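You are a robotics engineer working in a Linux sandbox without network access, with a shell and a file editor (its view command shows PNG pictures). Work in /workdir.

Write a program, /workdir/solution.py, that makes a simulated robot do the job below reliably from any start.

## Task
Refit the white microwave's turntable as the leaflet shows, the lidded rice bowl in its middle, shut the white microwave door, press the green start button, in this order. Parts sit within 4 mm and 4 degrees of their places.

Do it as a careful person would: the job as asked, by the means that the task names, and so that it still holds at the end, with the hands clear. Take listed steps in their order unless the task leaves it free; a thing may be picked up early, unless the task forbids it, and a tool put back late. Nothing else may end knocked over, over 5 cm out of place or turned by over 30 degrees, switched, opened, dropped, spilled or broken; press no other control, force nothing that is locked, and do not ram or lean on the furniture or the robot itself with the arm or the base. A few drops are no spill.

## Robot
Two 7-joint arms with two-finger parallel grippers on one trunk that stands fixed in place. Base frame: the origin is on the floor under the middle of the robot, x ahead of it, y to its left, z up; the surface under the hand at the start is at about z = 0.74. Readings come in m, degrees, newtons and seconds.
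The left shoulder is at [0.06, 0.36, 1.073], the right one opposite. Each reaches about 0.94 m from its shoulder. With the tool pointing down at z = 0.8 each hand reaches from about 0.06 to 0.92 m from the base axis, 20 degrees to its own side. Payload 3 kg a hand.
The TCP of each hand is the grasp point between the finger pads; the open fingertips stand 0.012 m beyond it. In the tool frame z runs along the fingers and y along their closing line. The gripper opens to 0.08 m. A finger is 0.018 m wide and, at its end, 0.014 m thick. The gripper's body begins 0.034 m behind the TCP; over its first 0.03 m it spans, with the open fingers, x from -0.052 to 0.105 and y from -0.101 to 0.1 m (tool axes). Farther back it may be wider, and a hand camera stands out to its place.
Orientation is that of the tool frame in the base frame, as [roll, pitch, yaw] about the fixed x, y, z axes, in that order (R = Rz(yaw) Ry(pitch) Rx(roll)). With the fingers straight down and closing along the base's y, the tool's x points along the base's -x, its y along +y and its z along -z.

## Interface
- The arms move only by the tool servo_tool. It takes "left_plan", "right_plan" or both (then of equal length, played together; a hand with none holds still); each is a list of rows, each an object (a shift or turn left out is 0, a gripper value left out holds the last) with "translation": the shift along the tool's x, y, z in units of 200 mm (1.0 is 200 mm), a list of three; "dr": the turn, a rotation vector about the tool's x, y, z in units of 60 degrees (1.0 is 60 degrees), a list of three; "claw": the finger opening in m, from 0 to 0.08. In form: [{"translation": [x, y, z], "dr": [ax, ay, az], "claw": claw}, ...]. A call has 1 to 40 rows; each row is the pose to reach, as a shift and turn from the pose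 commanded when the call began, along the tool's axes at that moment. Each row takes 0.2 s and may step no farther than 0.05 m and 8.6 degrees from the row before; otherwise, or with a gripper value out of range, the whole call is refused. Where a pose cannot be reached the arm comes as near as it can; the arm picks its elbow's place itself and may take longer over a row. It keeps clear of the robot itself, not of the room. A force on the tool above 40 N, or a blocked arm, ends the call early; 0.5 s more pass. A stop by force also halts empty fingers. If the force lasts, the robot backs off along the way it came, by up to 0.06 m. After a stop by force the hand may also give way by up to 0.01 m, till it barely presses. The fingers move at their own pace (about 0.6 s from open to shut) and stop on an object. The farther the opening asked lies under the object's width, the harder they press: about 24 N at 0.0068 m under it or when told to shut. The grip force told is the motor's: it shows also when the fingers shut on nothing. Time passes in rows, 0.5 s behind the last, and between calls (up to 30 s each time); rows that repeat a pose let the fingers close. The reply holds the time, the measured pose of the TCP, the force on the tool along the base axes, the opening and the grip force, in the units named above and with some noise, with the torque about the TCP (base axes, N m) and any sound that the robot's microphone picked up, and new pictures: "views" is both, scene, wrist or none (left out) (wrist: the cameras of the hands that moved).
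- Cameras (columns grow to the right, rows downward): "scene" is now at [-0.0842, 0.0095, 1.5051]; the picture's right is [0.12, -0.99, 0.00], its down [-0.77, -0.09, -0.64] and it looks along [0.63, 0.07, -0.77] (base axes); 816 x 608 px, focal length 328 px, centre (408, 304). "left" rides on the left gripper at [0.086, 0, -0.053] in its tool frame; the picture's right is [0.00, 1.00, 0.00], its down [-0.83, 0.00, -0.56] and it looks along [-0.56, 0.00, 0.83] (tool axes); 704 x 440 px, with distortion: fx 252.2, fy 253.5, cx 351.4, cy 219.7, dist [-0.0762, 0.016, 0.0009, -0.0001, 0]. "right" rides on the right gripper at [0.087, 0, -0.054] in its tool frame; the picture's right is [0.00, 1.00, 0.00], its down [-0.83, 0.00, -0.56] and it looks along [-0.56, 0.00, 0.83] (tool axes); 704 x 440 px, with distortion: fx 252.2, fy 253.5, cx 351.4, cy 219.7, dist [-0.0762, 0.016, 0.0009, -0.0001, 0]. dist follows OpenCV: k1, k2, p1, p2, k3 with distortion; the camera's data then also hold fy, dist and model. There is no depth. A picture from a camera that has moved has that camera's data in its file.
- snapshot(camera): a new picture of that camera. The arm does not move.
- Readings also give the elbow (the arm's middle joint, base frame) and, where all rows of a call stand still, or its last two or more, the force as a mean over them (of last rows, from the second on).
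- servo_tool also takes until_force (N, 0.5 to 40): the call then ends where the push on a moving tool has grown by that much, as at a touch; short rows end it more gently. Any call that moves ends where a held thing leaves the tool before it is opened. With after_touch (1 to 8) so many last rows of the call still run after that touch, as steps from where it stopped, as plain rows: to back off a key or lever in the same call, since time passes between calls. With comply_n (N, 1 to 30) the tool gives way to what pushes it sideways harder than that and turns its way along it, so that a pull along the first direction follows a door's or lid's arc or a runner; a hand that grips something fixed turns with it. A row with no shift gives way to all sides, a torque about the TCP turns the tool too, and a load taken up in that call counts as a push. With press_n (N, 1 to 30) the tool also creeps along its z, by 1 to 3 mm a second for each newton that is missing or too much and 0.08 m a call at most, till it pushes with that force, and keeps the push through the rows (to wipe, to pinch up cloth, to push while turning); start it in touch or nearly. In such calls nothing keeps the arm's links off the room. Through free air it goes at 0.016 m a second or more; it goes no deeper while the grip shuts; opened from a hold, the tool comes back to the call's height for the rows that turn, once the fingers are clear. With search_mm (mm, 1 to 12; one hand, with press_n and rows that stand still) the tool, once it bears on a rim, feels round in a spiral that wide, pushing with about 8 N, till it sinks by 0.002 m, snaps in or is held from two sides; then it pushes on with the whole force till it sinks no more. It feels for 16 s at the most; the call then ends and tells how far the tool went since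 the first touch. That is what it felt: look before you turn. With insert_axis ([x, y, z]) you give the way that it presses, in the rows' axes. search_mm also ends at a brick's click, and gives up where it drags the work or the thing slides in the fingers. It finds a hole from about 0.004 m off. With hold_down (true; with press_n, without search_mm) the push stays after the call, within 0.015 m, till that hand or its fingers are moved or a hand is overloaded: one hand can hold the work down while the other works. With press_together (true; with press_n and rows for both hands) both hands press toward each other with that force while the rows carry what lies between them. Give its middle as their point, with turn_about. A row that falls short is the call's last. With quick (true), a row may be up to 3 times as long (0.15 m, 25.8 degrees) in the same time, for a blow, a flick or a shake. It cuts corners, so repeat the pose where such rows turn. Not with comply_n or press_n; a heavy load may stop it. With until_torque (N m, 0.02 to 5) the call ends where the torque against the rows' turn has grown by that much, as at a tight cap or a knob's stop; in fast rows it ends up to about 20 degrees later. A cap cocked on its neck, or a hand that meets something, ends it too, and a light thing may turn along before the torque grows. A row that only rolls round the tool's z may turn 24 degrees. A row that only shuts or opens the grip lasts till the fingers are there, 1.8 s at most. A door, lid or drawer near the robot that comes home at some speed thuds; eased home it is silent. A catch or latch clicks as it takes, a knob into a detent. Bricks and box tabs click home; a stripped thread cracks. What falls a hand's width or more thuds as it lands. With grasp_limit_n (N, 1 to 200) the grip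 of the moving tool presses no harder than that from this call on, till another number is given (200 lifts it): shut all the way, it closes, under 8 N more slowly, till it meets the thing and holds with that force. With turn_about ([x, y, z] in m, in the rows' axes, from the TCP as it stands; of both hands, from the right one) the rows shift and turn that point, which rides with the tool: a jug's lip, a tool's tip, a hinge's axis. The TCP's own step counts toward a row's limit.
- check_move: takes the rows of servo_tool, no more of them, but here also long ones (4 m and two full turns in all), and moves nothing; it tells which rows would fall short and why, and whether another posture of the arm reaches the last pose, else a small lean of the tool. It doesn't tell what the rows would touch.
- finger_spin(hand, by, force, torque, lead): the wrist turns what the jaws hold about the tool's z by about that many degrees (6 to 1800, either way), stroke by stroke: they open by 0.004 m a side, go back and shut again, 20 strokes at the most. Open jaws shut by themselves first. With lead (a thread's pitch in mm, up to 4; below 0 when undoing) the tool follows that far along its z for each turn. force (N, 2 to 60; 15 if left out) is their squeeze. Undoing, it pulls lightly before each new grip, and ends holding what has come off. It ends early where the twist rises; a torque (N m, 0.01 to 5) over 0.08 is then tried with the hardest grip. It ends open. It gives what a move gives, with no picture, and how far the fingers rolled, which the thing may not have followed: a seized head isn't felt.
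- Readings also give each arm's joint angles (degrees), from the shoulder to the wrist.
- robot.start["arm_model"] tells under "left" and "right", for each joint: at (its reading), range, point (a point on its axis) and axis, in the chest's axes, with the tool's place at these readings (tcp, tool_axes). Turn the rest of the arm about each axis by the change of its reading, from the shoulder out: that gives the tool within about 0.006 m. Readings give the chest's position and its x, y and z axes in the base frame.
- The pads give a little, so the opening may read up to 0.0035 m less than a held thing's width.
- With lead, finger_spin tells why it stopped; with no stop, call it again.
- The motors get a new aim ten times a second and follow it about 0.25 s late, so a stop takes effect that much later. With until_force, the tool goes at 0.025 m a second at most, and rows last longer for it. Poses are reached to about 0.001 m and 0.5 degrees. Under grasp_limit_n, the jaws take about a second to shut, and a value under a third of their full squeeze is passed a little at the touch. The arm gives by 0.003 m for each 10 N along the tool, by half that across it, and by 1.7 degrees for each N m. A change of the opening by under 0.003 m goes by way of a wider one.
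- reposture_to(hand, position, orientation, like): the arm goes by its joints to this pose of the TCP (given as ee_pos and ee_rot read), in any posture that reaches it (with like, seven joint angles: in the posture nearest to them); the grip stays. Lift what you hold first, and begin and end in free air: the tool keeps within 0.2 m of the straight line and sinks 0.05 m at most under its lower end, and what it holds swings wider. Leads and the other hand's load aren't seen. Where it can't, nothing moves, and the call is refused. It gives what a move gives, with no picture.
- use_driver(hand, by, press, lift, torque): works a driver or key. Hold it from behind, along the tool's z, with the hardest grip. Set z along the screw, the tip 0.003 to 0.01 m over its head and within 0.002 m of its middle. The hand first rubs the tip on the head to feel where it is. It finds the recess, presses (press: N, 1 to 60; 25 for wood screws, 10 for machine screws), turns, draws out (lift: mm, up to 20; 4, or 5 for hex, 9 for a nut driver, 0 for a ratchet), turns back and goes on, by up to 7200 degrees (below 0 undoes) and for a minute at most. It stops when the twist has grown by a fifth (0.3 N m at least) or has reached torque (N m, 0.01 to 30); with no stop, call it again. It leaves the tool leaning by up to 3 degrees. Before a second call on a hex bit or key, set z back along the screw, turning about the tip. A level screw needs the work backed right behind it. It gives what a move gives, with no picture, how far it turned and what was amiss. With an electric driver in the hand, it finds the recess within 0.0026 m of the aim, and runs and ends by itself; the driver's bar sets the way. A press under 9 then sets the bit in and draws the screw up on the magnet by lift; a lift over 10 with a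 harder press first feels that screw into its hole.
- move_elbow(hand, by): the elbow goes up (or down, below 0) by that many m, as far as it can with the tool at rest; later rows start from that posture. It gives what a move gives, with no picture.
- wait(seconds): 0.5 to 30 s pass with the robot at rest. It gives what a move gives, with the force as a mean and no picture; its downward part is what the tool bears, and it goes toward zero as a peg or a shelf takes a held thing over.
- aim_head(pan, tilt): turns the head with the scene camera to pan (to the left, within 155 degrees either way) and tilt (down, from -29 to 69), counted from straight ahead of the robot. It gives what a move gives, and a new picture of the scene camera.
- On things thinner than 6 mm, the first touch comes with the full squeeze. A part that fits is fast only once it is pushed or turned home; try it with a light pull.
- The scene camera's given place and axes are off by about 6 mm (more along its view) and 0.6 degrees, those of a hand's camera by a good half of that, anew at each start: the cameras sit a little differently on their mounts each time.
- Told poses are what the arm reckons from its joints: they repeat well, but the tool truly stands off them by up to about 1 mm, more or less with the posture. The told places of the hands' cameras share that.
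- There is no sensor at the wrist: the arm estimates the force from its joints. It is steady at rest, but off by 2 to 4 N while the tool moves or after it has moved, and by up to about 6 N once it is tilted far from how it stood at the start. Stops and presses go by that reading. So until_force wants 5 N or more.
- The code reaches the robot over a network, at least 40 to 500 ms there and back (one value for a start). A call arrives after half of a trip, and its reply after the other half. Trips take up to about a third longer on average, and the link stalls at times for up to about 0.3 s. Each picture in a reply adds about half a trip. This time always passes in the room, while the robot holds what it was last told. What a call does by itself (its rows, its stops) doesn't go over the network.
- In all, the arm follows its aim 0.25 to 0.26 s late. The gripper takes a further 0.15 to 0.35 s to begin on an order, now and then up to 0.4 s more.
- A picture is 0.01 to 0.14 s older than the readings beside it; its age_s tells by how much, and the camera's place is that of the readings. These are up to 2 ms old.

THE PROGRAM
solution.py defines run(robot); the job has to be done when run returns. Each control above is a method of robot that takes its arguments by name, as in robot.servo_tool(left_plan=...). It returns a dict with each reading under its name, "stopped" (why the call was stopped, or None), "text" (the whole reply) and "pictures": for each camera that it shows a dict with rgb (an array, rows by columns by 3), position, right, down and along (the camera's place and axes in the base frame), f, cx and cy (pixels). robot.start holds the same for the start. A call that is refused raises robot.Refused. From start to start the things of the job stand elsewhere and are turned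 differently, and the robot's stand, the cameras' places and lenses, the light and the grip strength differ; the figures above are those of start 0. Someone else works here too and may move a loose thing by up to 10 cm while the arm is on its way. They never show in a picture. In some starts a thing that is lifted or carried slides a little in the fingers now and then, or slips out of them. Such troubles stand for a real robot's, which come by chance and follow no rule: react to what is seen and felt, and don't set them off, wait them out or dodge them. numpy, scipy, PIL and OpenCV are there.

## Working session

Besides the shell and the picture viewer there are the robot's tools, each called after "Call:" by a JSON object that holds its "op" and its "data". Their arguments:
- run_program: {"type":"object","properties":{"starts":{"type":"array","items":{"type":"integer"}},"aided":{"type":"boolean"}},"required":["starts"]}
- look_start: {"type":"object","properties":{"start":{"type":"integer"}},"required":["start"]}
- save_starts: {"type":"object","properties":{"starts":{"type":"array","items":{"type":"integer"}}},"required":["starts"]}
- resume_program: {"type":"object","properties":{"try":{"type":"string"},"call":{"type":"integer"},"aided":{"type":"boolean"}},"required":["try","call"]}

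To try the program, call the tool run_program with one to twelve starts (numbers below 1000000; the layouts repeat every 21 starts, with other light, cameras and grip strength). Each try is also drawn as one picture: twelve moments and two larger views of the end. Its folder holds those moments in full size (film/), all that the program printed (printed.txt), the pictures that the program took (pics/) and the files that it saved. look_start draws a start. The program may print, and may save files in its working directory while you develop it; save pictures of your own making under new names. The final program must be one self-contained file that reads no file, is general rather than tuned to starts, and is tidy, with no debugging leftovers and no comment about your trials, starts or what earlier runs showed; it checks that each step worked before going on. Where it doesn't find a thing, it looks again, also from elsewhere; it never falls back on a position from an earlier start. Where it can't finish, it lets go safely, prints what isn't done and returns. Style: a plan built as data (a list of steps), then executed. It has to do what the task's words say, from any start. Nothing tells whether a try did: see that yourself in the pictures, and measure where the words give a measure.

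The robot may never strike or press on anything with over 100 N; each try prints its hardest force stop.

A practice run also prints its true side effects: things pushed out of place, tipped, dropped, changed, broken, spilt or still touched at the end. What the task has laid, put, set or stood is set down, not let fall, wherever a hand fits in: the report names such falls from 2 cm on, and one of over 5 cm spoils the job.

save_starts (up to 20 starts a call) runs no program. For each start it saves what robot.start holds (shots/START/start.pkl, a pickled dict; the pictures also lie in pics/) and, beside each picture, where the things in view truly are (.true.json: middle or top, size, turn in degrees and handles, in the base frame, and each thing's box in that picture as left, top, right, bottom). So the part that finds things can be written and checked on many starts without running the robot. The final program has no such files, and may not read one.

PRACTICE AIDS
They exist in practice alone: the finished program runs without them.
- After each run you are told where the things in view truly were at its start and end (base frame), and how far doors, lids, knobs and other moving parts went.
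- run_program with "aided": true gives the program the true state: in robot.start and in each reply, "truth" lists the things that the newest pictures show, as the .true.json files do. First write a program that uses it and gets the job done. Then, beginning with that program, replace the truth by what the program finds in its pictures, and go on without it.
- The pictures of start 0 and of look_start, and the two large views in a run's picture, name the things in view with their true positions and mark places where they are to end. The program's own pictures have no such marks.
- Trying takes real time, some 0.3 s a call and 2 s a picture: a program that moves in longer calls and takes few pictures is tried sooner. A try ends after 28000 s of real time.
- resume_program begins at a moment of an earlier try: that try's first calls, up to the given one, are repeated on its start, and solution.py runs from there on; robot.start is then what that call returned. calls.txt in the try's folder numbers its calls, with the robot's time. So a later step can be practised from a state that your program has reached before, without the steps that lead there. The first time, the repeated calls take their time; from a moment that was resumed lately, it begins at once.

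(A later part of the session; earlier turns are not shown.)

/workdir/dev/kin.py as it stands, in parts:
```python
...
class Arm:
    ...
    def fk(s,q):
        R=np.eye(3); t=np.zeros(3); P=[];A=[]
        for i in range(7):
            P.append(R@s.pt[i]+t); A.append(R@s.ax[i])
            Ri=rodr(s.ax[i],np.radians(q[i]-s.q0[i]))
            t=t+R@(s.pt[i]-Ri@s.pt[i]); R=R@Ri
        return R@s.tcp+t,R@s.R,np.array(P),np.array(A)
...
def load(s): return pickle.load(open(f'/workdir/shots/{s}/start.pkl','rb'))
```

```bash
cd /workdir; cut -c1-250 runs/004_start1/printed.txt | head -40; ls runs/004_start1 runs/004_start1/pics | tr '\n' ' '; cat > dev/mont.py <<'EOF'
import sys,glob
from PIL import Image, ImageDraw
out=sys.argv[1]; cols=int(sys.argv[2]); sc=float(sys.argv[3]); fs=sys.argv[4:]
ims=[Image.open(f).convert('RGB') for f in fs]
w=int(max(i.width for i in ims)*sc); h=int(max(i.height for i in ims)*sc)
W=Image.new('RGB',(w*cols,h*((len(ims)+cols-1)//cols)))
for k,(i,f) in enumerate(zip(ims,fs)):
    i=i.resize((int(i.width*sc),int(i.height*sc)),Image.LANCZOS); ImageDraw.Draw(i).text((3,3),'/'.join(f.split('/')[-3::2]),fill=(255,255,0))
    W.paste(i,((k%cols)*w,(k//cols)*h))
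W.save(out)
EOF
python3 dev/mont.py pics/m.png 3 0.8 $(ls runs/004_start1/pics/*_right.png | tail -n +2 | head -9)
```

```text
 t 9.8 p [0.4501, 0.05, 0.9797] F [-1.1, -0.3, 1.6] T [0.02, -0.03, -0.03] open 0.0799 0.0 q [68, 4, -24, 137, -42, 16, -116]  
t: 9.8
left_ee_pos: [0.3496, 0.4502, 1.1997]
left_ee_rot: [180.0, 0.0, 180.0]
left_wrist_force: [0.4, -2.0, -0.8]
left_wrist_torque: [0.15, 0.12, -0.03]
left_opening: 0.0799
left_grip_force: 0.0
left_joint angles: [-1.8, -47.7, -10.4, 140.3, -7.7, 86.9, -8.5]
left_elbow: [-0.12, 0.369, 1.3457]
right_ee_pos: [0.4501, 0.05, 0.9797]
right_ee_rot: [-180.0, -29.9, 20.0]
right_wrist_force: [-1.1, -0.3, 1.6]
right_wrist_torque: [0.02, -0.03, -0.03]
right_opening: 0.0799
right_grip_force: 0.0
right_joint angles: [68.3, 3.6, -23.6, 137.2, -42.5, 16.0, -116.1]
right_elbow: [0.1259, -0.284, 1.384]
chest position: [0.0, 0.0001, 1.0729]
chest axes: [[1.0, 0.0, 0.0], [0.0, 1.0, 0.0], [0.0, 0.0, 1.0]]
head pan, tilt: [6.0, 50.2]
 t 11.1 p [0.4995, 0.0996, 0.9505] F [-3.8, -1.0, 0.7] T [-0.02, -0.32, -0.06] open 0.0799 0.1 q [72, 19, -31, 124, -66, 7, -90]  
 t 13.4 p [0.5342, 0.1246, 0.8009] F [-1.6, 0.4, 3.4] T [-0.07, -0.01, -0.18] open 0.0799 0.0 q [65, 44, -25, 109, -59, -1, -90]  
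 t 14.9 p [0.5594, 0.1296, 0.7749] F [-2.1, -1.6, 3.2] T [-0.03, -0.01, -0.1] open 0.0799 0.0 q [75, 57, -40, 102, -60, -10, -78]  
 t 17.8 p [0.55, 0.14, 0.8996] F [-2.6, -1.8, 2.3] T [0.05, 0.11, -0.14] open 0.0799 0.0 q [102, 64, -71, 113, -48, -21, -71]  
 t 20.4 p [0.6198, 0.1407, 0.8403] F [-2.5, -1.4, 3.6] T [0.04, 0.01, -0.17] open 0.0799 0.1 q [88, 73, -65, 98, -45, -22, -72]  
 t 22.1 p [0.6471, 0.1621, 0.8332] F [-2.2, -1.4, 3.6] T [-0.05, 0.01, -0.03] open 0.0799 0.0 q [79, 72, -59, 88, -49, -17, -74] stopped in row 3 (right hand): the arm was blocked; the commanded pose is now the measured one 
 t 23.5 p [0.6499, 0.1679, 0.8294] F [-1.5, -0.9, 3.1] T [-0.07, 0.0, -0.03] open 0.0799 0.0 q [78, 71, -56, 86, -50, -16, -74] stopped in row 2 (right hand): the arm was blocked (forearm on something outside); the commanded pose is now the measured 
 t 26.2 p [0.5493, 0.1197, 0.8393] F [-0.6, -1.4, 2.9] T [0.03, 0.07, -0.04] open 0.0799 0.0 q [102, 76, -71, 114, -39, -29, -71]  
 t 28.1 p [0.5385, 0.1193, 0.9015] F [-1.3, -1.5, 2.4] T [-0.06, 0.19, -0.22] open 0.0799 0.1 q [110, 78, -71, 125, -4, -33, -98]  
 t 31.1 p [0.5013, 0.0504, 1.0005] F [-1.2, -0.4, 1.7] T [0.04, -0.02, -0.08] open 0.0799 0.1 q [106, 14, -67, 134, -42, 3, -115]  
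 t 36.9 p [0.4803, 0.0804, 0.9792] F [-1.3, -2.4, 2.0] T [-0.01, -0.03, 0.0] open 0.0799 0.1 q [99, 16, -56, 131, -53, 5, 79]  
 t 38.8 p [0.5003, 0.1186, 0.9513] F [-3.1, -1.5, 2.0] T [0.14, 0.0, -0.15] open 0.0799 0.1 q [108, 39, -67, 124, -54, -4, 100]  
 t 40.9 p [0.6194, 0.1409, 0.8999] F [-2.9, -0.5, 3.0] T [-0.02, -0.07, -0.18] open 0.0799 0.1 q [86, 56, -57, 103, -42, -9, 94]  
 t 42.7 p [0.6738, 0.1593, 0.8839] F [-0.6, -3.0, 2.7] T [0.0, 0.12, -0.03] open 0.0799 0.0 q [72, 59, -46, 89, -41, -4, 88] stopped in row 4 (right hand): the arm was blocked; the commanded pose is now the measured one 
 t 44.9 p [0.5511, 0.1198, 0.9298] F [-1.3, -1.7, 2.3] T [0.29, 0.07, 0.04] open 0.0799 0.1 q [103, 53, -68, 119, -40, -13, 94]  
dict_keys(['stopped', 'text', 'taken', 'truth', 'pictures'])
[{'name': 'roller ring', 'centre': [0.495, 0.232, 0.747], 'size': [0.175, 0.183, 0.014], 'yaw': -84.0, 'tilt': 0, 'foot_top_z': [0.74, 0.754]}, {'name': 'small glass turntable', 'centre': [0.638, -0.291, 0.784], 'size': [0.245, 0.245, 0.022], 'yaw': 
runs/004_start1: calls.txt film film.png pics printed.txt solution.py  runs/004_start1/pics: 000_left.json 000_left.png 000_right.json 000_right.png 000_scene.json 000_scene.png 007_right.json 007_right.png 009_right.json 009_right.png 011_right.json 011_right.png 014_right.json 014_right.png 016_right.json 016_right.png 018_right.json 018_right.png 021_right.json 021_right.png 023_right.json 023_right.png 025_right.json 025_right.png 028_right.json 028_right.png 032_right.json 032_right.png 034_right.json 034_right.png 037_right.json 037_right.png 039_right.json 039_right.png 
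```

View /workdir/pics/m.png

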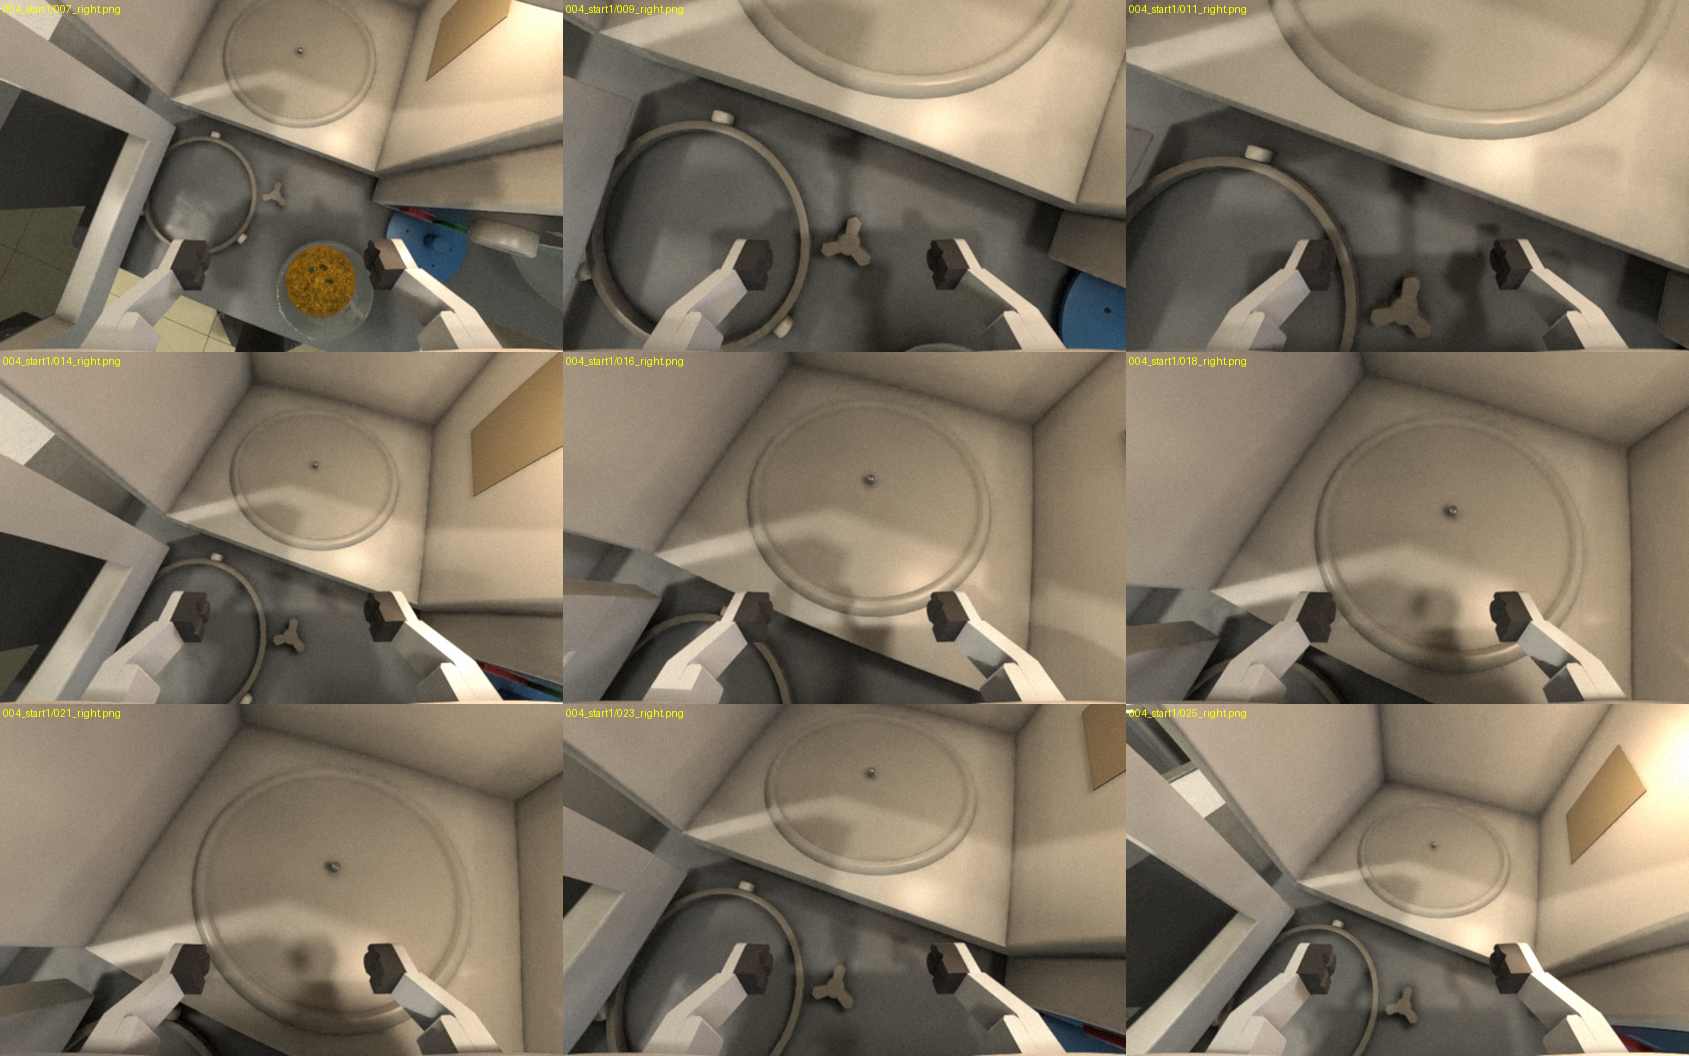

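View /workdir/runs/004_start1/film.png

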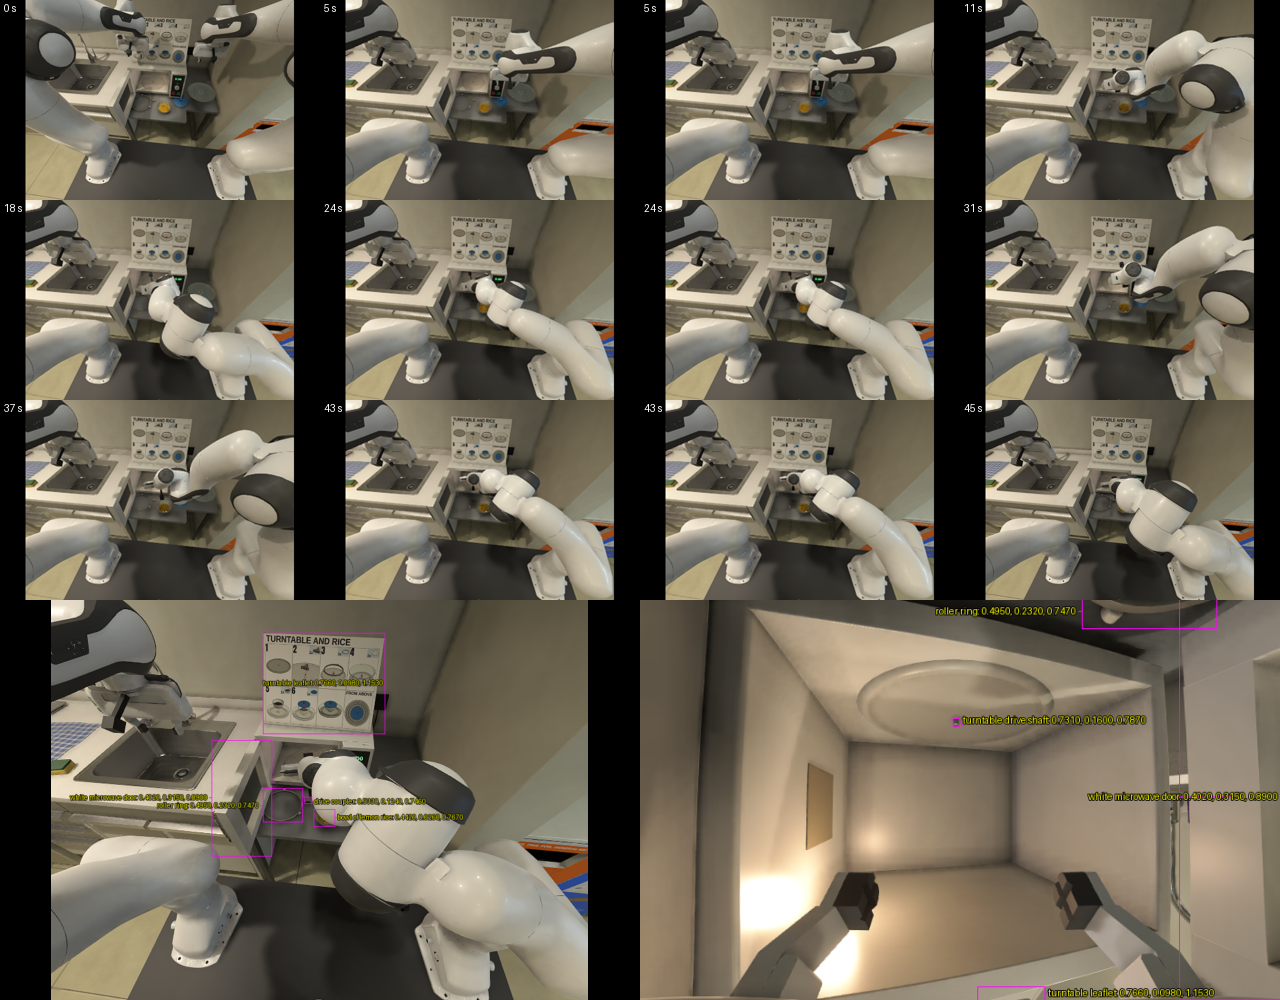

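```bash
cd /workdir/dev && cat > cam.py <<'EOF'
import numpy as np, cv2, json
from PIL import Image
class Cam:
    def __init__(s,d,rgb=None):
        s.rgb=d['rgb'] if rgb is None else rgb
        s.p=np.array(d['position']); s.R=np.array([d['right'],d['down'],d['along']])
        s.K=np.array([[d['f'],0,d['cx']],[0,d.get('fy',d['f']),d['cy']],[0,0,1]]); s.D=np.array(d.get('dist',[0]*5),float)
    def proj(s,P):
        P=np.asarray(P,float); c=(P-s.p)@s.R.T
        x=c[...,0]/c[...,2]; y=c[...,1]/c[...,2]; r2=x*x+y*y; k1,k2,p1,p2,k3=s.D
        g=1+k1*r2+k2*r2*r2+k3*r2**3
        u=x*g+2*p1*x*y+p2*(r2+2*x*x); v=y*g+p1*(r2+2*y*y)+2*p2*x*y
        o=np.stack([u*s.K[0,0]+s.K[0,2],v*s.K[1,1]+s.K[1,2]],-1); o[c[...,2]<0.005]=-1e4
        return o
    def ray(s,u,v):
        n=cv2.undistortPointsIter(np.array([[[u,v]]],float),s.K,s.D,None,None,(3,50,1e-9))[0,0]
        d=s.R.T@np.r_[n,1]; return d/np.linalg.norm(d)
    def hit(s,u,v,val,ax=2):
        d=s.ray(u,v); return s.p+d*(val-s.p[ax])/d[ax]
    def ortho(s,c,half,res):
        a=np.arange(-half,half+1e-9,res)
        P=np.stack(np.broadcast_arrays(c[0]-a[:,None],c[1]-a[None,:],c[2]),-1)
        uv=s.proj(P).astype(np.float32)
        return cv2.remap(s.rgb,uv[...,0],uv[...,1],cv2.INTER_CUBIC)
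def lc(f):
    f=f.replace('.png','')
    return Cam(json.load(open(f+'.json')),np.array(Image.open(f+'.png').convert('RGB')))
def tri(obs):
    A=np.zeros((3,3));b=np.zeros(3)
    for c,u,v in obs:
        d=c.ray(u,v); M=np.eye(3)-np.outer(d,d); A+=M; b+=M@c.p
    return np.linalg.solve(A,b)
np.set_printoptions(precision=4,suppress=True,linewidth=200)
EOF
cat > t2.py <<'EOF'
from cam import *
from kin import *
d='/workdir/runs/004_start1/pics/'
c=lc(d+'039_right'); k=704/640
f=lambda u,v:((u-640)*k,(v-600)*k)
for n,uv in dict(fr=(750,612),fl=(1152,686),br=(849,741),bl=(1009,753)).items(): print(n,c.hit(*f(*uv),0.78))
for n,uv in dict(tr=(847,871),tl=(1011,862)).items(): print(n,c.hit(*f(*uv),0.87,0))
c7=lc(d+'007_right'); c14=lc(d+'014_right')
print(tri([(c,*f(750,612)),(c7,378/.8,174/.8),(c14,420/.8,(604-352)/.8)]))
print(tri([(c,*f(1152,686)),(c7,171/.8,100/.8),(c14,166/.8,(516-352)/.8)]))
print(tri([(c,*f(849,741)),(c14,433/.8,(426-352)/.8)]),tri([(c,*f(1009,753)),(c14,254/.8,(383-352)/.8)]))
A=Arm(load(1),'right')
for q in [[79, 72, -59, 88, -49, -17, -74],[78, 71, -56, 86, -50, -16, -74],[72, 59, -46, 89, -41, -4, 88]]:
    p,R,P,Ax=A.fk(np.array(q,float)); print(p,P[3],P[5],P[6],Ax[4],Ax[5])
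print(cam_ := json.load(open(d+'039_right.json')))
a=lc(d+'021_right').rgb[184:224,396:436]; b=lc(d+'037_right'); u,v=b.proj([0.731,0.16,0.787]).astype(int); print(u,v,b.p)
b=b.rgb[max(v-20,0):max(v-20,0)+40,u-20:u+20]
e=lc(d+'011_right').ortho((0.533,0.124,0.752),0.03,0.0001)[:600,:600]
Image.fromarray(np.hstack([cv2.resize(a,(600,600),interpolation=cv2.INTER_CUBIC),cv2.resize(b,(600,600),interpolation=cv2.INTER_CUBIC),e])).save('../pics/m.png')
EOF
python3 t2.py
```

```text
fr [0.6064 0.0085 0.78  ]
fl [0.6034 0.3188 0.78  ]
br [0.8816 0.0106 0.78  ]
bl [0.8924 0.3192 0.78  ]
tr [0.87   0.013  0.9989]
tl [0.87   0.3114 1.0006]
[0.6031 0.0041 0.7833]
[0.5997 0.306  0.7841]
[0.8676 0.0103 0.7854] [0.8538 0.2972 0.7902]
[0.6546 0.1533 0.8326] [ 0.1893 -0.0655  1.1301] [0.5388 0.0212 0.9731] [0.5778 0.1251 0.8902] [ 0.8776  0.0252 -0.4787] [-0.4124 -0.4693 -0.7808]
[0.6435 0.1734 0.8278] [ 0.1922 -0.0671  1.1321] [0.5339 0.0359 0.9681] [0.5687 0.1423 0.8865] [ 0.8605  0.0702 -0.5047] [-0.4204 -0.462  -0.7809]
[0.6798 0.1525 0.8864] [ 0.2093 -0.0925  1.1865] [0.5369 0.0253 1.0047] [0.6013 0.1325 0.9449] [ 0.7992  0.1321 -0.5863] [-0.5768 -0.1055 -0.81  ]
{'position': [0.4605, 0.0953, 0.8915], 'right': [-0.2602, 0.9656, -0.0031], 'down': [0.0266, 0.0103, 0.9996], 'along': [0.9652, 0.2601, -0.0283], 'f': 252.2, 'cx': 351.4, 'cy': 219.7, 'fy': 253.5, 'dist': [-0.0762, 0.016, 0.0009, -0.0001, 0], 'model': 'radial', 'age_s': 0.033}
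328 129 [0.5834 0.1354 0.8458]
```

View /workdir/pics/m.png

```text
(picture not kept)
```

View /workdir/runs/004_start1/pics/032_right.png

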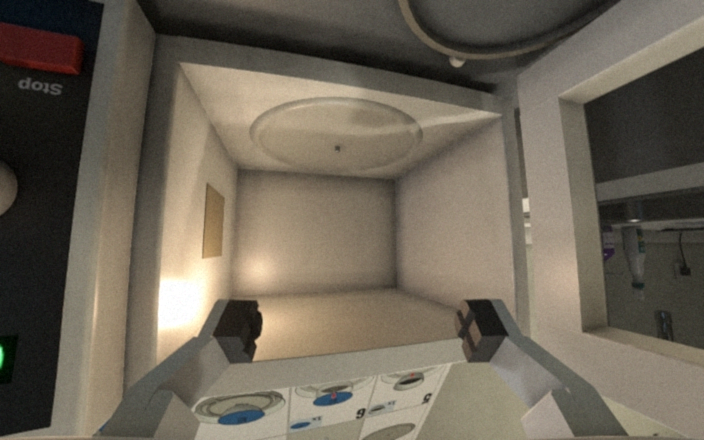

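```bash
cd /workdir/dev && cat > t3.py <<'EOF'
from kin import *
import re
np.set_printoptions(precision=1,suppress=True,linewidth=200)
A=Arm(load(1),'right')
Q=[np.array(eval(m),float) for m in re.findall(r' q (\[.*?\])',open('../runs/004_start1/printed.txt').read())]
def jac(q):
    p,R,P,Ax=A.fk(q); return p,R,np.vstack([np.cross(Ax,p-P).T,Ax.T])
for a,b in zip(Q,Q[1:]):
    p0,R0,_=jac(a); p1,R1,J1=jac(b); q=a.copy(); w=Rot.from_matrix(R1@R0.T).as_rotvec()
    for t in np.linspace(0,1,30):
        p,R,J=jac(q); e=np.r_[p0+(p1-p0)*t-p,Rot.from_matrix(Rot.from_rotvec(w*t).as_matrix()@R0@R.T).as_rotvec()]
        q+=np.degrees(np.linalg.pinv(J)@e)
    print(b,q-b, np.linalg.svd(J1)[2][-1]*10)
EOF
python3 t3.py; cut -c1-200 ../runs/004_start1/calls.txt | head -5
```

```text
[ 72.  19. -31. 124. -66.   7. -90.] [ 1.9  0.3 -2.   0.2  1.3 -0.6 -0.8] [-6.  -1.   6.3 -0.6 -3.8  1.8  2.4]
[ 65.  44. -25. 109. -59.  -1. -90.] [-0.6 -0.1  0.5 -0.2 -1.2  0.3  0.9] [-3.1 -0.7  3.  -1.2 -7.   1.8  5.2]
[ 75.  57. -40. 102. -60. -10. -78.] [ 0.2  0.  -0.1  0.4  1.5 -0.1 -1.4] [-0.9 -0.2  0.3 -1.7 -7.2  0.7  6.6]
[102.  64. -71. 113. -48. -21. -71.] [-0.  -0.2  0.2  0.1  0.5  0.1 -0.6] [ 0.4  2.  -2.1 -1.5 -5.8 -1.1  7.4]
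[ 88.  73. -65.  98. -45. -22. -72.] [ 0.   0.1 -0.1 -0.  -0.2 -0.   0.2] [ 0.6  2.  -2.7 -1.6 -5.3 -1.1  7.5]
[ 79.  72. -59.  88. -49. -17. -74.] [-0.  -0.   0.   0.   0.1  0.  -0.1] [ 0.2  1.  -1.8 -1.7 -6.1 -0.4  7.4]
[ 78.  71. -56.  86. -50. -16. -74.] [-0.  -0.   0.1  0.1  0.2  0.  -0.2] [ 0.1  0.8 -1.6 -1.8 -6.3 -0.3  7.4]
[102.  76. -71. 114. -39. -29. -71.] [ 0.   0.1 -0.1 -0.  -0.2 -0.1  0.3] [ 0.8  3.1 -2.9 -1.3 -4.6 -1.6  7.4]
[110.  78. -71. 125.  -4. -33. -98.] [  2.6  11.9 -10.   -1.6 -17.4  -2.1  26.6] [ 1.1  3.1 -2.9 -0.1 -5.1 -0.2  7.4]
[ 106.   14.  -67.  134.  -42.    3. -115.] [ 0.6  0.2 -0.5  0.2  1.  -0.2 -0.9] [-3.7 -1.6  3.2 -0.9 -6.7  1.2  5.2]
[ 99.  16. -56. 131. -53.   5.  79.] [ 21.5  15.9 -10.3   1.5  95.6  -2.4 -76. ] [-4.9 -1.6  4.8 -0.9 -5.6  1.6  4.1]
[108.  39. -67. 124. -54.  -4. 100.] [ 0.1  0.1 -0.1  0.1  0.6 -0.1 -0.5] [-1.3 -1.3  0.9 -1.3 -7.4  1.2  6.1]
[ 86.  56. -57. 103. -42.  -9.  94.] [-0.6 -0.3 -0.1 -1.2 -6.6  0.5  6. ] [-0.6 -0.3 -0.3 -1.3 -7.2  0.4  6.7]
[ 72.  59. -46.  89. -41.  -4.  88.] [-0.1 -0.1  0.1 -0.1 -0.7  0.1  0.6] [-1.3 -0.8  1.  -1.2 -7.5  0.9  6.2]
[103.  53. -68. 119. -40. -13.  94.] [-0.   0.1 -0.3 -0.3 -1.6 -0.   1.6] [-0.1  0.4 -1.1 -1.2 -7.  -0.   6.9]
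1 3.1 s servo_tool
2 5.4 s servo_tool
3 9.8 s reposture_to
4 11.1 s servo_tool
5 11.4 s snapshot
```

```bash
cd /workdir/dev && cat > a_geom.py <<'EOF'
import cv2
import numpy as np
from scipy import ndimage
from scipy.optimize import least_squares
from scipy.spatial.transform import Rotation

UP = np.array([0.0, 0.0, 1.0])


# ---------------------------------------------------------------- poses

def turn(axis, degrees):
    """Rotation matrix about an axis."""
    axis = np.asarray(axis, float)
    return Rotation.from_rotvec(axis / np.linalg.norm(axis) * np.radians(degrees)).as_matrix()


def heading(degrees):
    """Level unit vector."""
    a = np.radians(degrees)
    return np.stack([np.cos(a), np.sin(a), 0 * a], -1)


def wrap(degrees, period=360.0):
    return (degrees + period / 2) % period - period / 2


class Pose:
    """A rigid placement: position p and axes R (columns)."""

    def __init__(self, p, R=np.eye(3)):
        self.p, self.R = np.array(p, float), np.array(R, float)

    def __mul__(self, other):
        return Pose(self.p + self.R @ other.p, self.R @ other.R)

    def __add__(self, shift):
        return Pose(self.p + shift, self.R)

    def inverse(self):
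        return Pose(-self.R.T @ self.p, self.R.T)

    def apply(self, points):
        return np.asarray(points, float) @ self.R.T + self.p

    def turned(self, axis, degrees, about):
        R = turn(axis, degrees)
        return Pose(about + R @ (self.p - about), R @ self.R)

    def rotvec_to(self, other):
        return Rotation.from_matrix(self.R.T @ other.R).as_rotvec()

    def steps_to(self, other, stride, degrees):
        """Evenly spaced poses on the straight way to another pose, that one included."""
        w = self.rotvec_to(other)
        n = int(np.ceil(max(np.linalg.norm(other.p - self.p) / stride,
                            np.degrees(np.linalg.norm(w)) / degrees, 1)))
        return [Pose(self.p + (other.p - self.p) * k / n,
                     self.R @ Rotation.from_rotvec(w * k / n).as_matrix()) for k in range(1, n + 1)]

    @property
    def yaw(self):
        return np.degrees(np.arctan2(self.R[1, 0] - self.R[0, 1], self.R[0, 0] + self.R[1, 1]))

    @property
    def tilt(self):
        return np.degrees(np.arccos(np.clip(self.R[2, 2], -1, 1)))


def level(p, yaw=0.0):
    return Pose(p, turn(UP, yaw))


def tool(p, yaw, dip, roll=0.0):
    """Tool pose that points along a heading, dip degrees under level; at roll 0 the camera is on top."""
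    ahead, d = heading(yaw), np.radians(dip)
    z = ahead * np.cos(d) - UP * np.sin(d)
    x = ahead * np.sin(d) + UP * np.cos(d)
    return Pose(p, np.c_[x, np.cross(z, x), z] @ turn(UP, roll))


# ---------------------------------------------------------------- the arm's shape and reach

def ball_grid(xs, ys, zs, radius):
    return [(x, y, z, radius) for x in xs for y in ys for z in zs]


HAND_BALLS = np.array(
    ball_grid((-.011, .011), np.linspace(-.09, .09, 7), (-.046,), .012)
    + ball_grid((0,), np.linspace(-.08, .08, 7), (-.066, -.092), .025)
    + ball_grid((0,), (-.07, .07), (-.12,), .024)
    + ball_grid((0,), (0,), (-.125, -.15, -.175, -.2, -.225, -.245), .047)
    + [(.094, 0, -.065, .025), (.06, 0, -.08, .015), (0, 0, -.08, .034)])


class Chain:
    """Kinematics of one arm, for many postures at once (joint angles in degrees)."""

    def __init__(self, start, hand):
        model = start["arm_model"][hand]
        chest = Pose(start["chest position"], np.array(start["chest axes"]).T)
        self.zero = np.array(model["at"])
        self.low, self.high = np.array(model["range"]).T
        self.points = chest.apply(model["point"])
        axes = np.array(model["axis"]) @ chest.R.T
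        self.axes = axes / np.linalg.norm(axes, axis=1)[:, None]
        self.skews = [np.cross(np.eye(3), a) for a in self.axes]
        self.tcp = chest * Pose(model["tcp"], Rotation.from_matrix(np.array(model["tool_axes"]).T).as_matrix())
        self.inward = 1.0 if hand == "right" else -1.0

    def frames(self, Q):
        """Tool positions, tool axes, joint points and joint axes."""
        angles = np.radians(Q - self.zero)[:, :, None, None]
        R, t = np.tile(np.eye(3), (len(Q), 1, 1)), np.zeros((len(Q), 3))
        points, axes = [], []
        for i, K in enumerate(self.skews):
            points.append(R @ self.points[i] + t)
            axes.append(R @ self.axes[i])
            R = R @ (np.eye(3) + np.sin(angles[:, i]) * K + (1 - np.cos(angles[:, i])) * (K @ K))
            t = points[-1] - R @ self.points[i]
        return R @ self.tcp.p + t, R @ self.tcp.R, np.stack(points, 1), np.stack(axes, 1)

    def pose(self, q):
        p, R, _, _ = self.frames(np.array([q], float))
        return Pose(p[0], R[0])

    def approach(self, Q, goal, rounds):
        """Least-motion steps toward a pose, as the arm itself takes them; gives postures and misses."""
        for _ in range(rounds):
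            p, R, points, axes = self.frames(Q)
            error = np.c_[goal.p - p, Rotation.from_matrix(goal.R @ R.transpose(0, 2, 1)).as_rotvec()]
            Jt = np.concatenate([np.cross(axes, p[:, None] - points), axes], 2)
            step = (Jt @ np.linalg.solve(Jt.transpose(0, 2, 1) @ Jt + 1e-5 * np.eye(6), error[..., None]))[..., 0]
            Q = Q + np.degrees(step / np.maximum(1, np.abs(step).max(1) / 0.4)[:, None])
        return Q, np.linalg.norm(error, axis=1)

    def slack(self, Q):
        """Degrees left to the nearest joint limit."""
        return np.minimum(Q - self.low, self.high - Q).min(-1)

    def postures(self, goal, count=60):
        """A spread of elbow-up postures that reach a pose."""
        seeds = np.random.default_rng(0).uniform([-30, -20, -80, 50, -90, -25, -200],
                                                 [100, 80, 60, 150, 90, 70, 110], (count, 7))
        Q, miss = self.approach(seeds, goal, 25)
        Q[:, 6] = wrap(Q[:, 6] + 45) - 45
        Q = Q[(miss < 1e-3) & (self.slack(Q) > 1.5) & (np.abs(Q[:, 2]) < 110)]
        return Q[np.unique(np.round(Q / 10), axis=0, return_index=True)[1]]

    def balls(self, Q):
        """Centres and radii of balls that cover the arm and the gripper's body."""
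        p, R, points, axes = self.frames(Q)
        elbow, wrist, fore = points[:, 3], points[:, 5], axes[:, 4] * self.inward
        across, side = axes[:, 3], axes[:, 5] * self.inward
        links = [(elbow + across * s, .065) for s in (-.05, .05)]
        links += [((points[:, 1] + 3 * points[:, 2]) / 4, .07)]
        links += [(wrist - fore * back + side * out, radius) for back, out, radius in (
            (.33, 0, .06), (.27, 0, .06), (.22, 0, .06), (.18, .04, .055), (.13, .075, .038),
            (.09, .085, .036), (.05, .085, .04), (0, .08, .05), (0, .04, .052), (0, -.01, .052))]
        hand = p[:, None] + HAND_BALLS[:, :3] @ R.transpose(0, 2, 1)
        return (np.concatenate([np.stack([c for c, _ in links], 1), hand], 1),
                np.r_[[r for _, r in links], HAND_BALLS[:, 3]])
EOF
cat > t4.py <<'EOF'
from a_geom import *
from cam import *
from kin import load
out=[]
for s in (7,19,21,16):
    st=load(s); c=Cam(st['pictures']['scene']); im=c.rgb.copy()
    for h in ('left','right'):
        ch=Chain(st,h); B,r=ch.balls(np.array([st[h+'_joint angles']]))
        m=np.zeros(im.shape[:2],np.uint8)
        for b,rr in zip(B[0],r):
            u,v=c.proj(b); z=(b-c.p)@c.R[2]
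            if z>0.1: cv2.circle(m,(int(u),int(v)),int(rr*c.K[0,0]/z),255,-1)
        cv2.drawContours(im,cv2.findContours(m,cv2.RETR_LIST,1)[0],-1,(255,0,0) if h=='left' else (0,255,0),1)
    out.append(im)
Image.fromarray(np.vstack([np.hstack(out[:2]),np.hstack(out[2:])])).save('../pics/m.png')
EOF
python3 t4.py
```

```text
(no output)
```

View /workdir/pics/m.png

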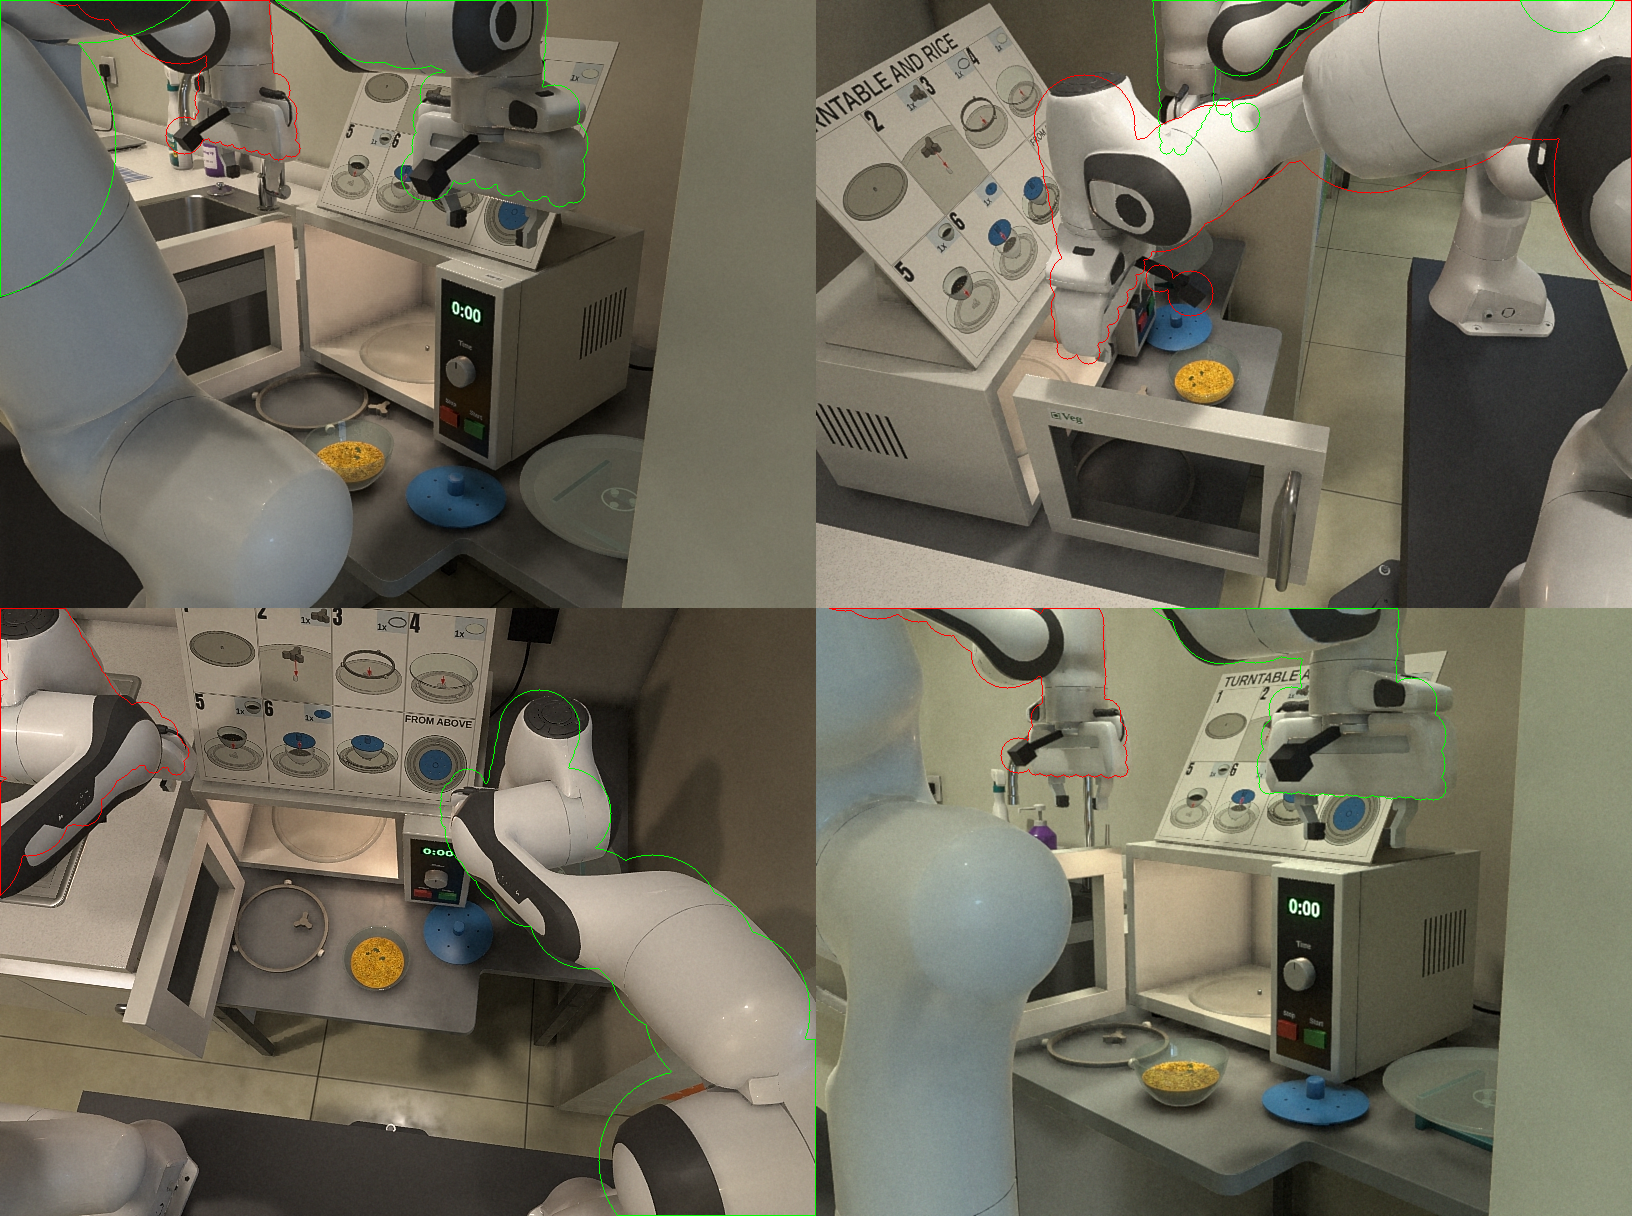

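```bash
cd /workdir/dev && cat > t5.py <<'EOF'
from cam import *
from kin import load
sh={0:(0.731,0.16),21:(0.731,0.16),7:(0.731,0.06),16:(0.781,0.01),19:(0.781,0.11)}
def C(s,n='scene'):
    c=Cam(load(s)['pictures'][n]); c.p=c.p-np.r_[sh[s],0]; return c
c0,c21,c7,c16,c19=[C(s) for s in (0,21,7,16,19)]
print('wall floor corner',c21.hit(562,500,0),c0.hit(520,420,0))
for c,u in ((c7,660),(c16,692)):
    d=c.ray(u,300); print('edge line',[ (c.p+d*(x-c.p[0])/d[0])[:2] for x in (-0.4,-0.3,-0.2)])
print('table',c0.hit(590,338,.74),c0.hit(494,335,.74),c0.hit(493,368,.74),c0.hit(322,352,.74))
r=C(0,'right'); print('table r',r.hit(175,66,.74),r.hit(255,335,.74),'wall floor',r.hit(268,0,0),r.hit(285,58,0))
print('door top far end',tri([(c19,1329-816,428),(c21,122,937-608)]),c19.hit(1329-816,428,1.02),c19.hit(1328-816,457,1.02),c19.hit(1014-816,394,1.02),c19.hit(1029-816,375,1.02))
print('handle',c19.hit(1295-816,476,0.204,1),c19.hit(1283-816,588,0.204,1))
print('panel top',c7.hit(437,262,1.02),c7.hit(503,285,1.02),c7.hit(643,232,1.02),c7.hit(296,209,1.02))
print('leaflet',c7.hit(318,206,1.02),c7.hit(535,268,1.02),c7.hit(618,42,1.285))
print('sink',c0.hit(322,170,0.9),c0.hit(255,315,0.9),c21.hit(130,935-608,0.9),tri([(c0,209,259),(C(0,'left'),597,160)]),tri([(c0,290,184),(C(0,'left'),487,300)]))
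EOF
python3 t5.py
```

```text
wall floor corner [-0.4093 -0.6462  0.    ] [-0.2071 -0.5981  0.    ]
edge line [array([-0.4   , -0.5948]), array([-0.3   , -0.5451]), array([-0.2   , -0.4953])]
edge line [array([-0.4   , -0.6083]), array([-0.3   , -0.5603]), array([-0.2   , -0.5123])]
table [-0.2493 -0.5944  0.74  ] [-0.2706 -0.3291  0.74  ] [-0.3757 -0.3215  0.74  ] [-0.3812  0.1348  0.74  ]
table r [-0.2696 -0.5767  0.74  ] [ 0.3512 -0.6018  0.74  ] wall floor [-0.4453 -0.6333  0.    ] [-0.2648 -0.5955  0.    ]
door top far end [-0.4493  0.1659  1.0786] [-0.4958  0.1335  1.02  ] [-0.4984  0.1699  1.02  ] [-0.1638  0.1592  1.02  ] [-0.167   0.1295  1.02  ]
handle [-0.4704  0.204   1.027 ] [-0.4708  0.204   0.8204]
panel top [-0.158  -0.1679  1.02  ] [-0.1608 -0.2774  1.02  ] [ 0.1388 -0.288   1.02  ] [-0.1377  0.1503  1.02  ]
leaflet [-0.103   0.1394  1.02  ] [-0.0874 -0.269   1.02  ] [ 0.0055 -0.2992  1.285 ]
sink [0.2695 0.2912 0.9   ] [-0.3932  0.2584  0.9   ] [-0.3409  0.2368  0.9   ] [-0.0419  0.6467  0.7078] [0.0557 0.3146 0.967 ]
```

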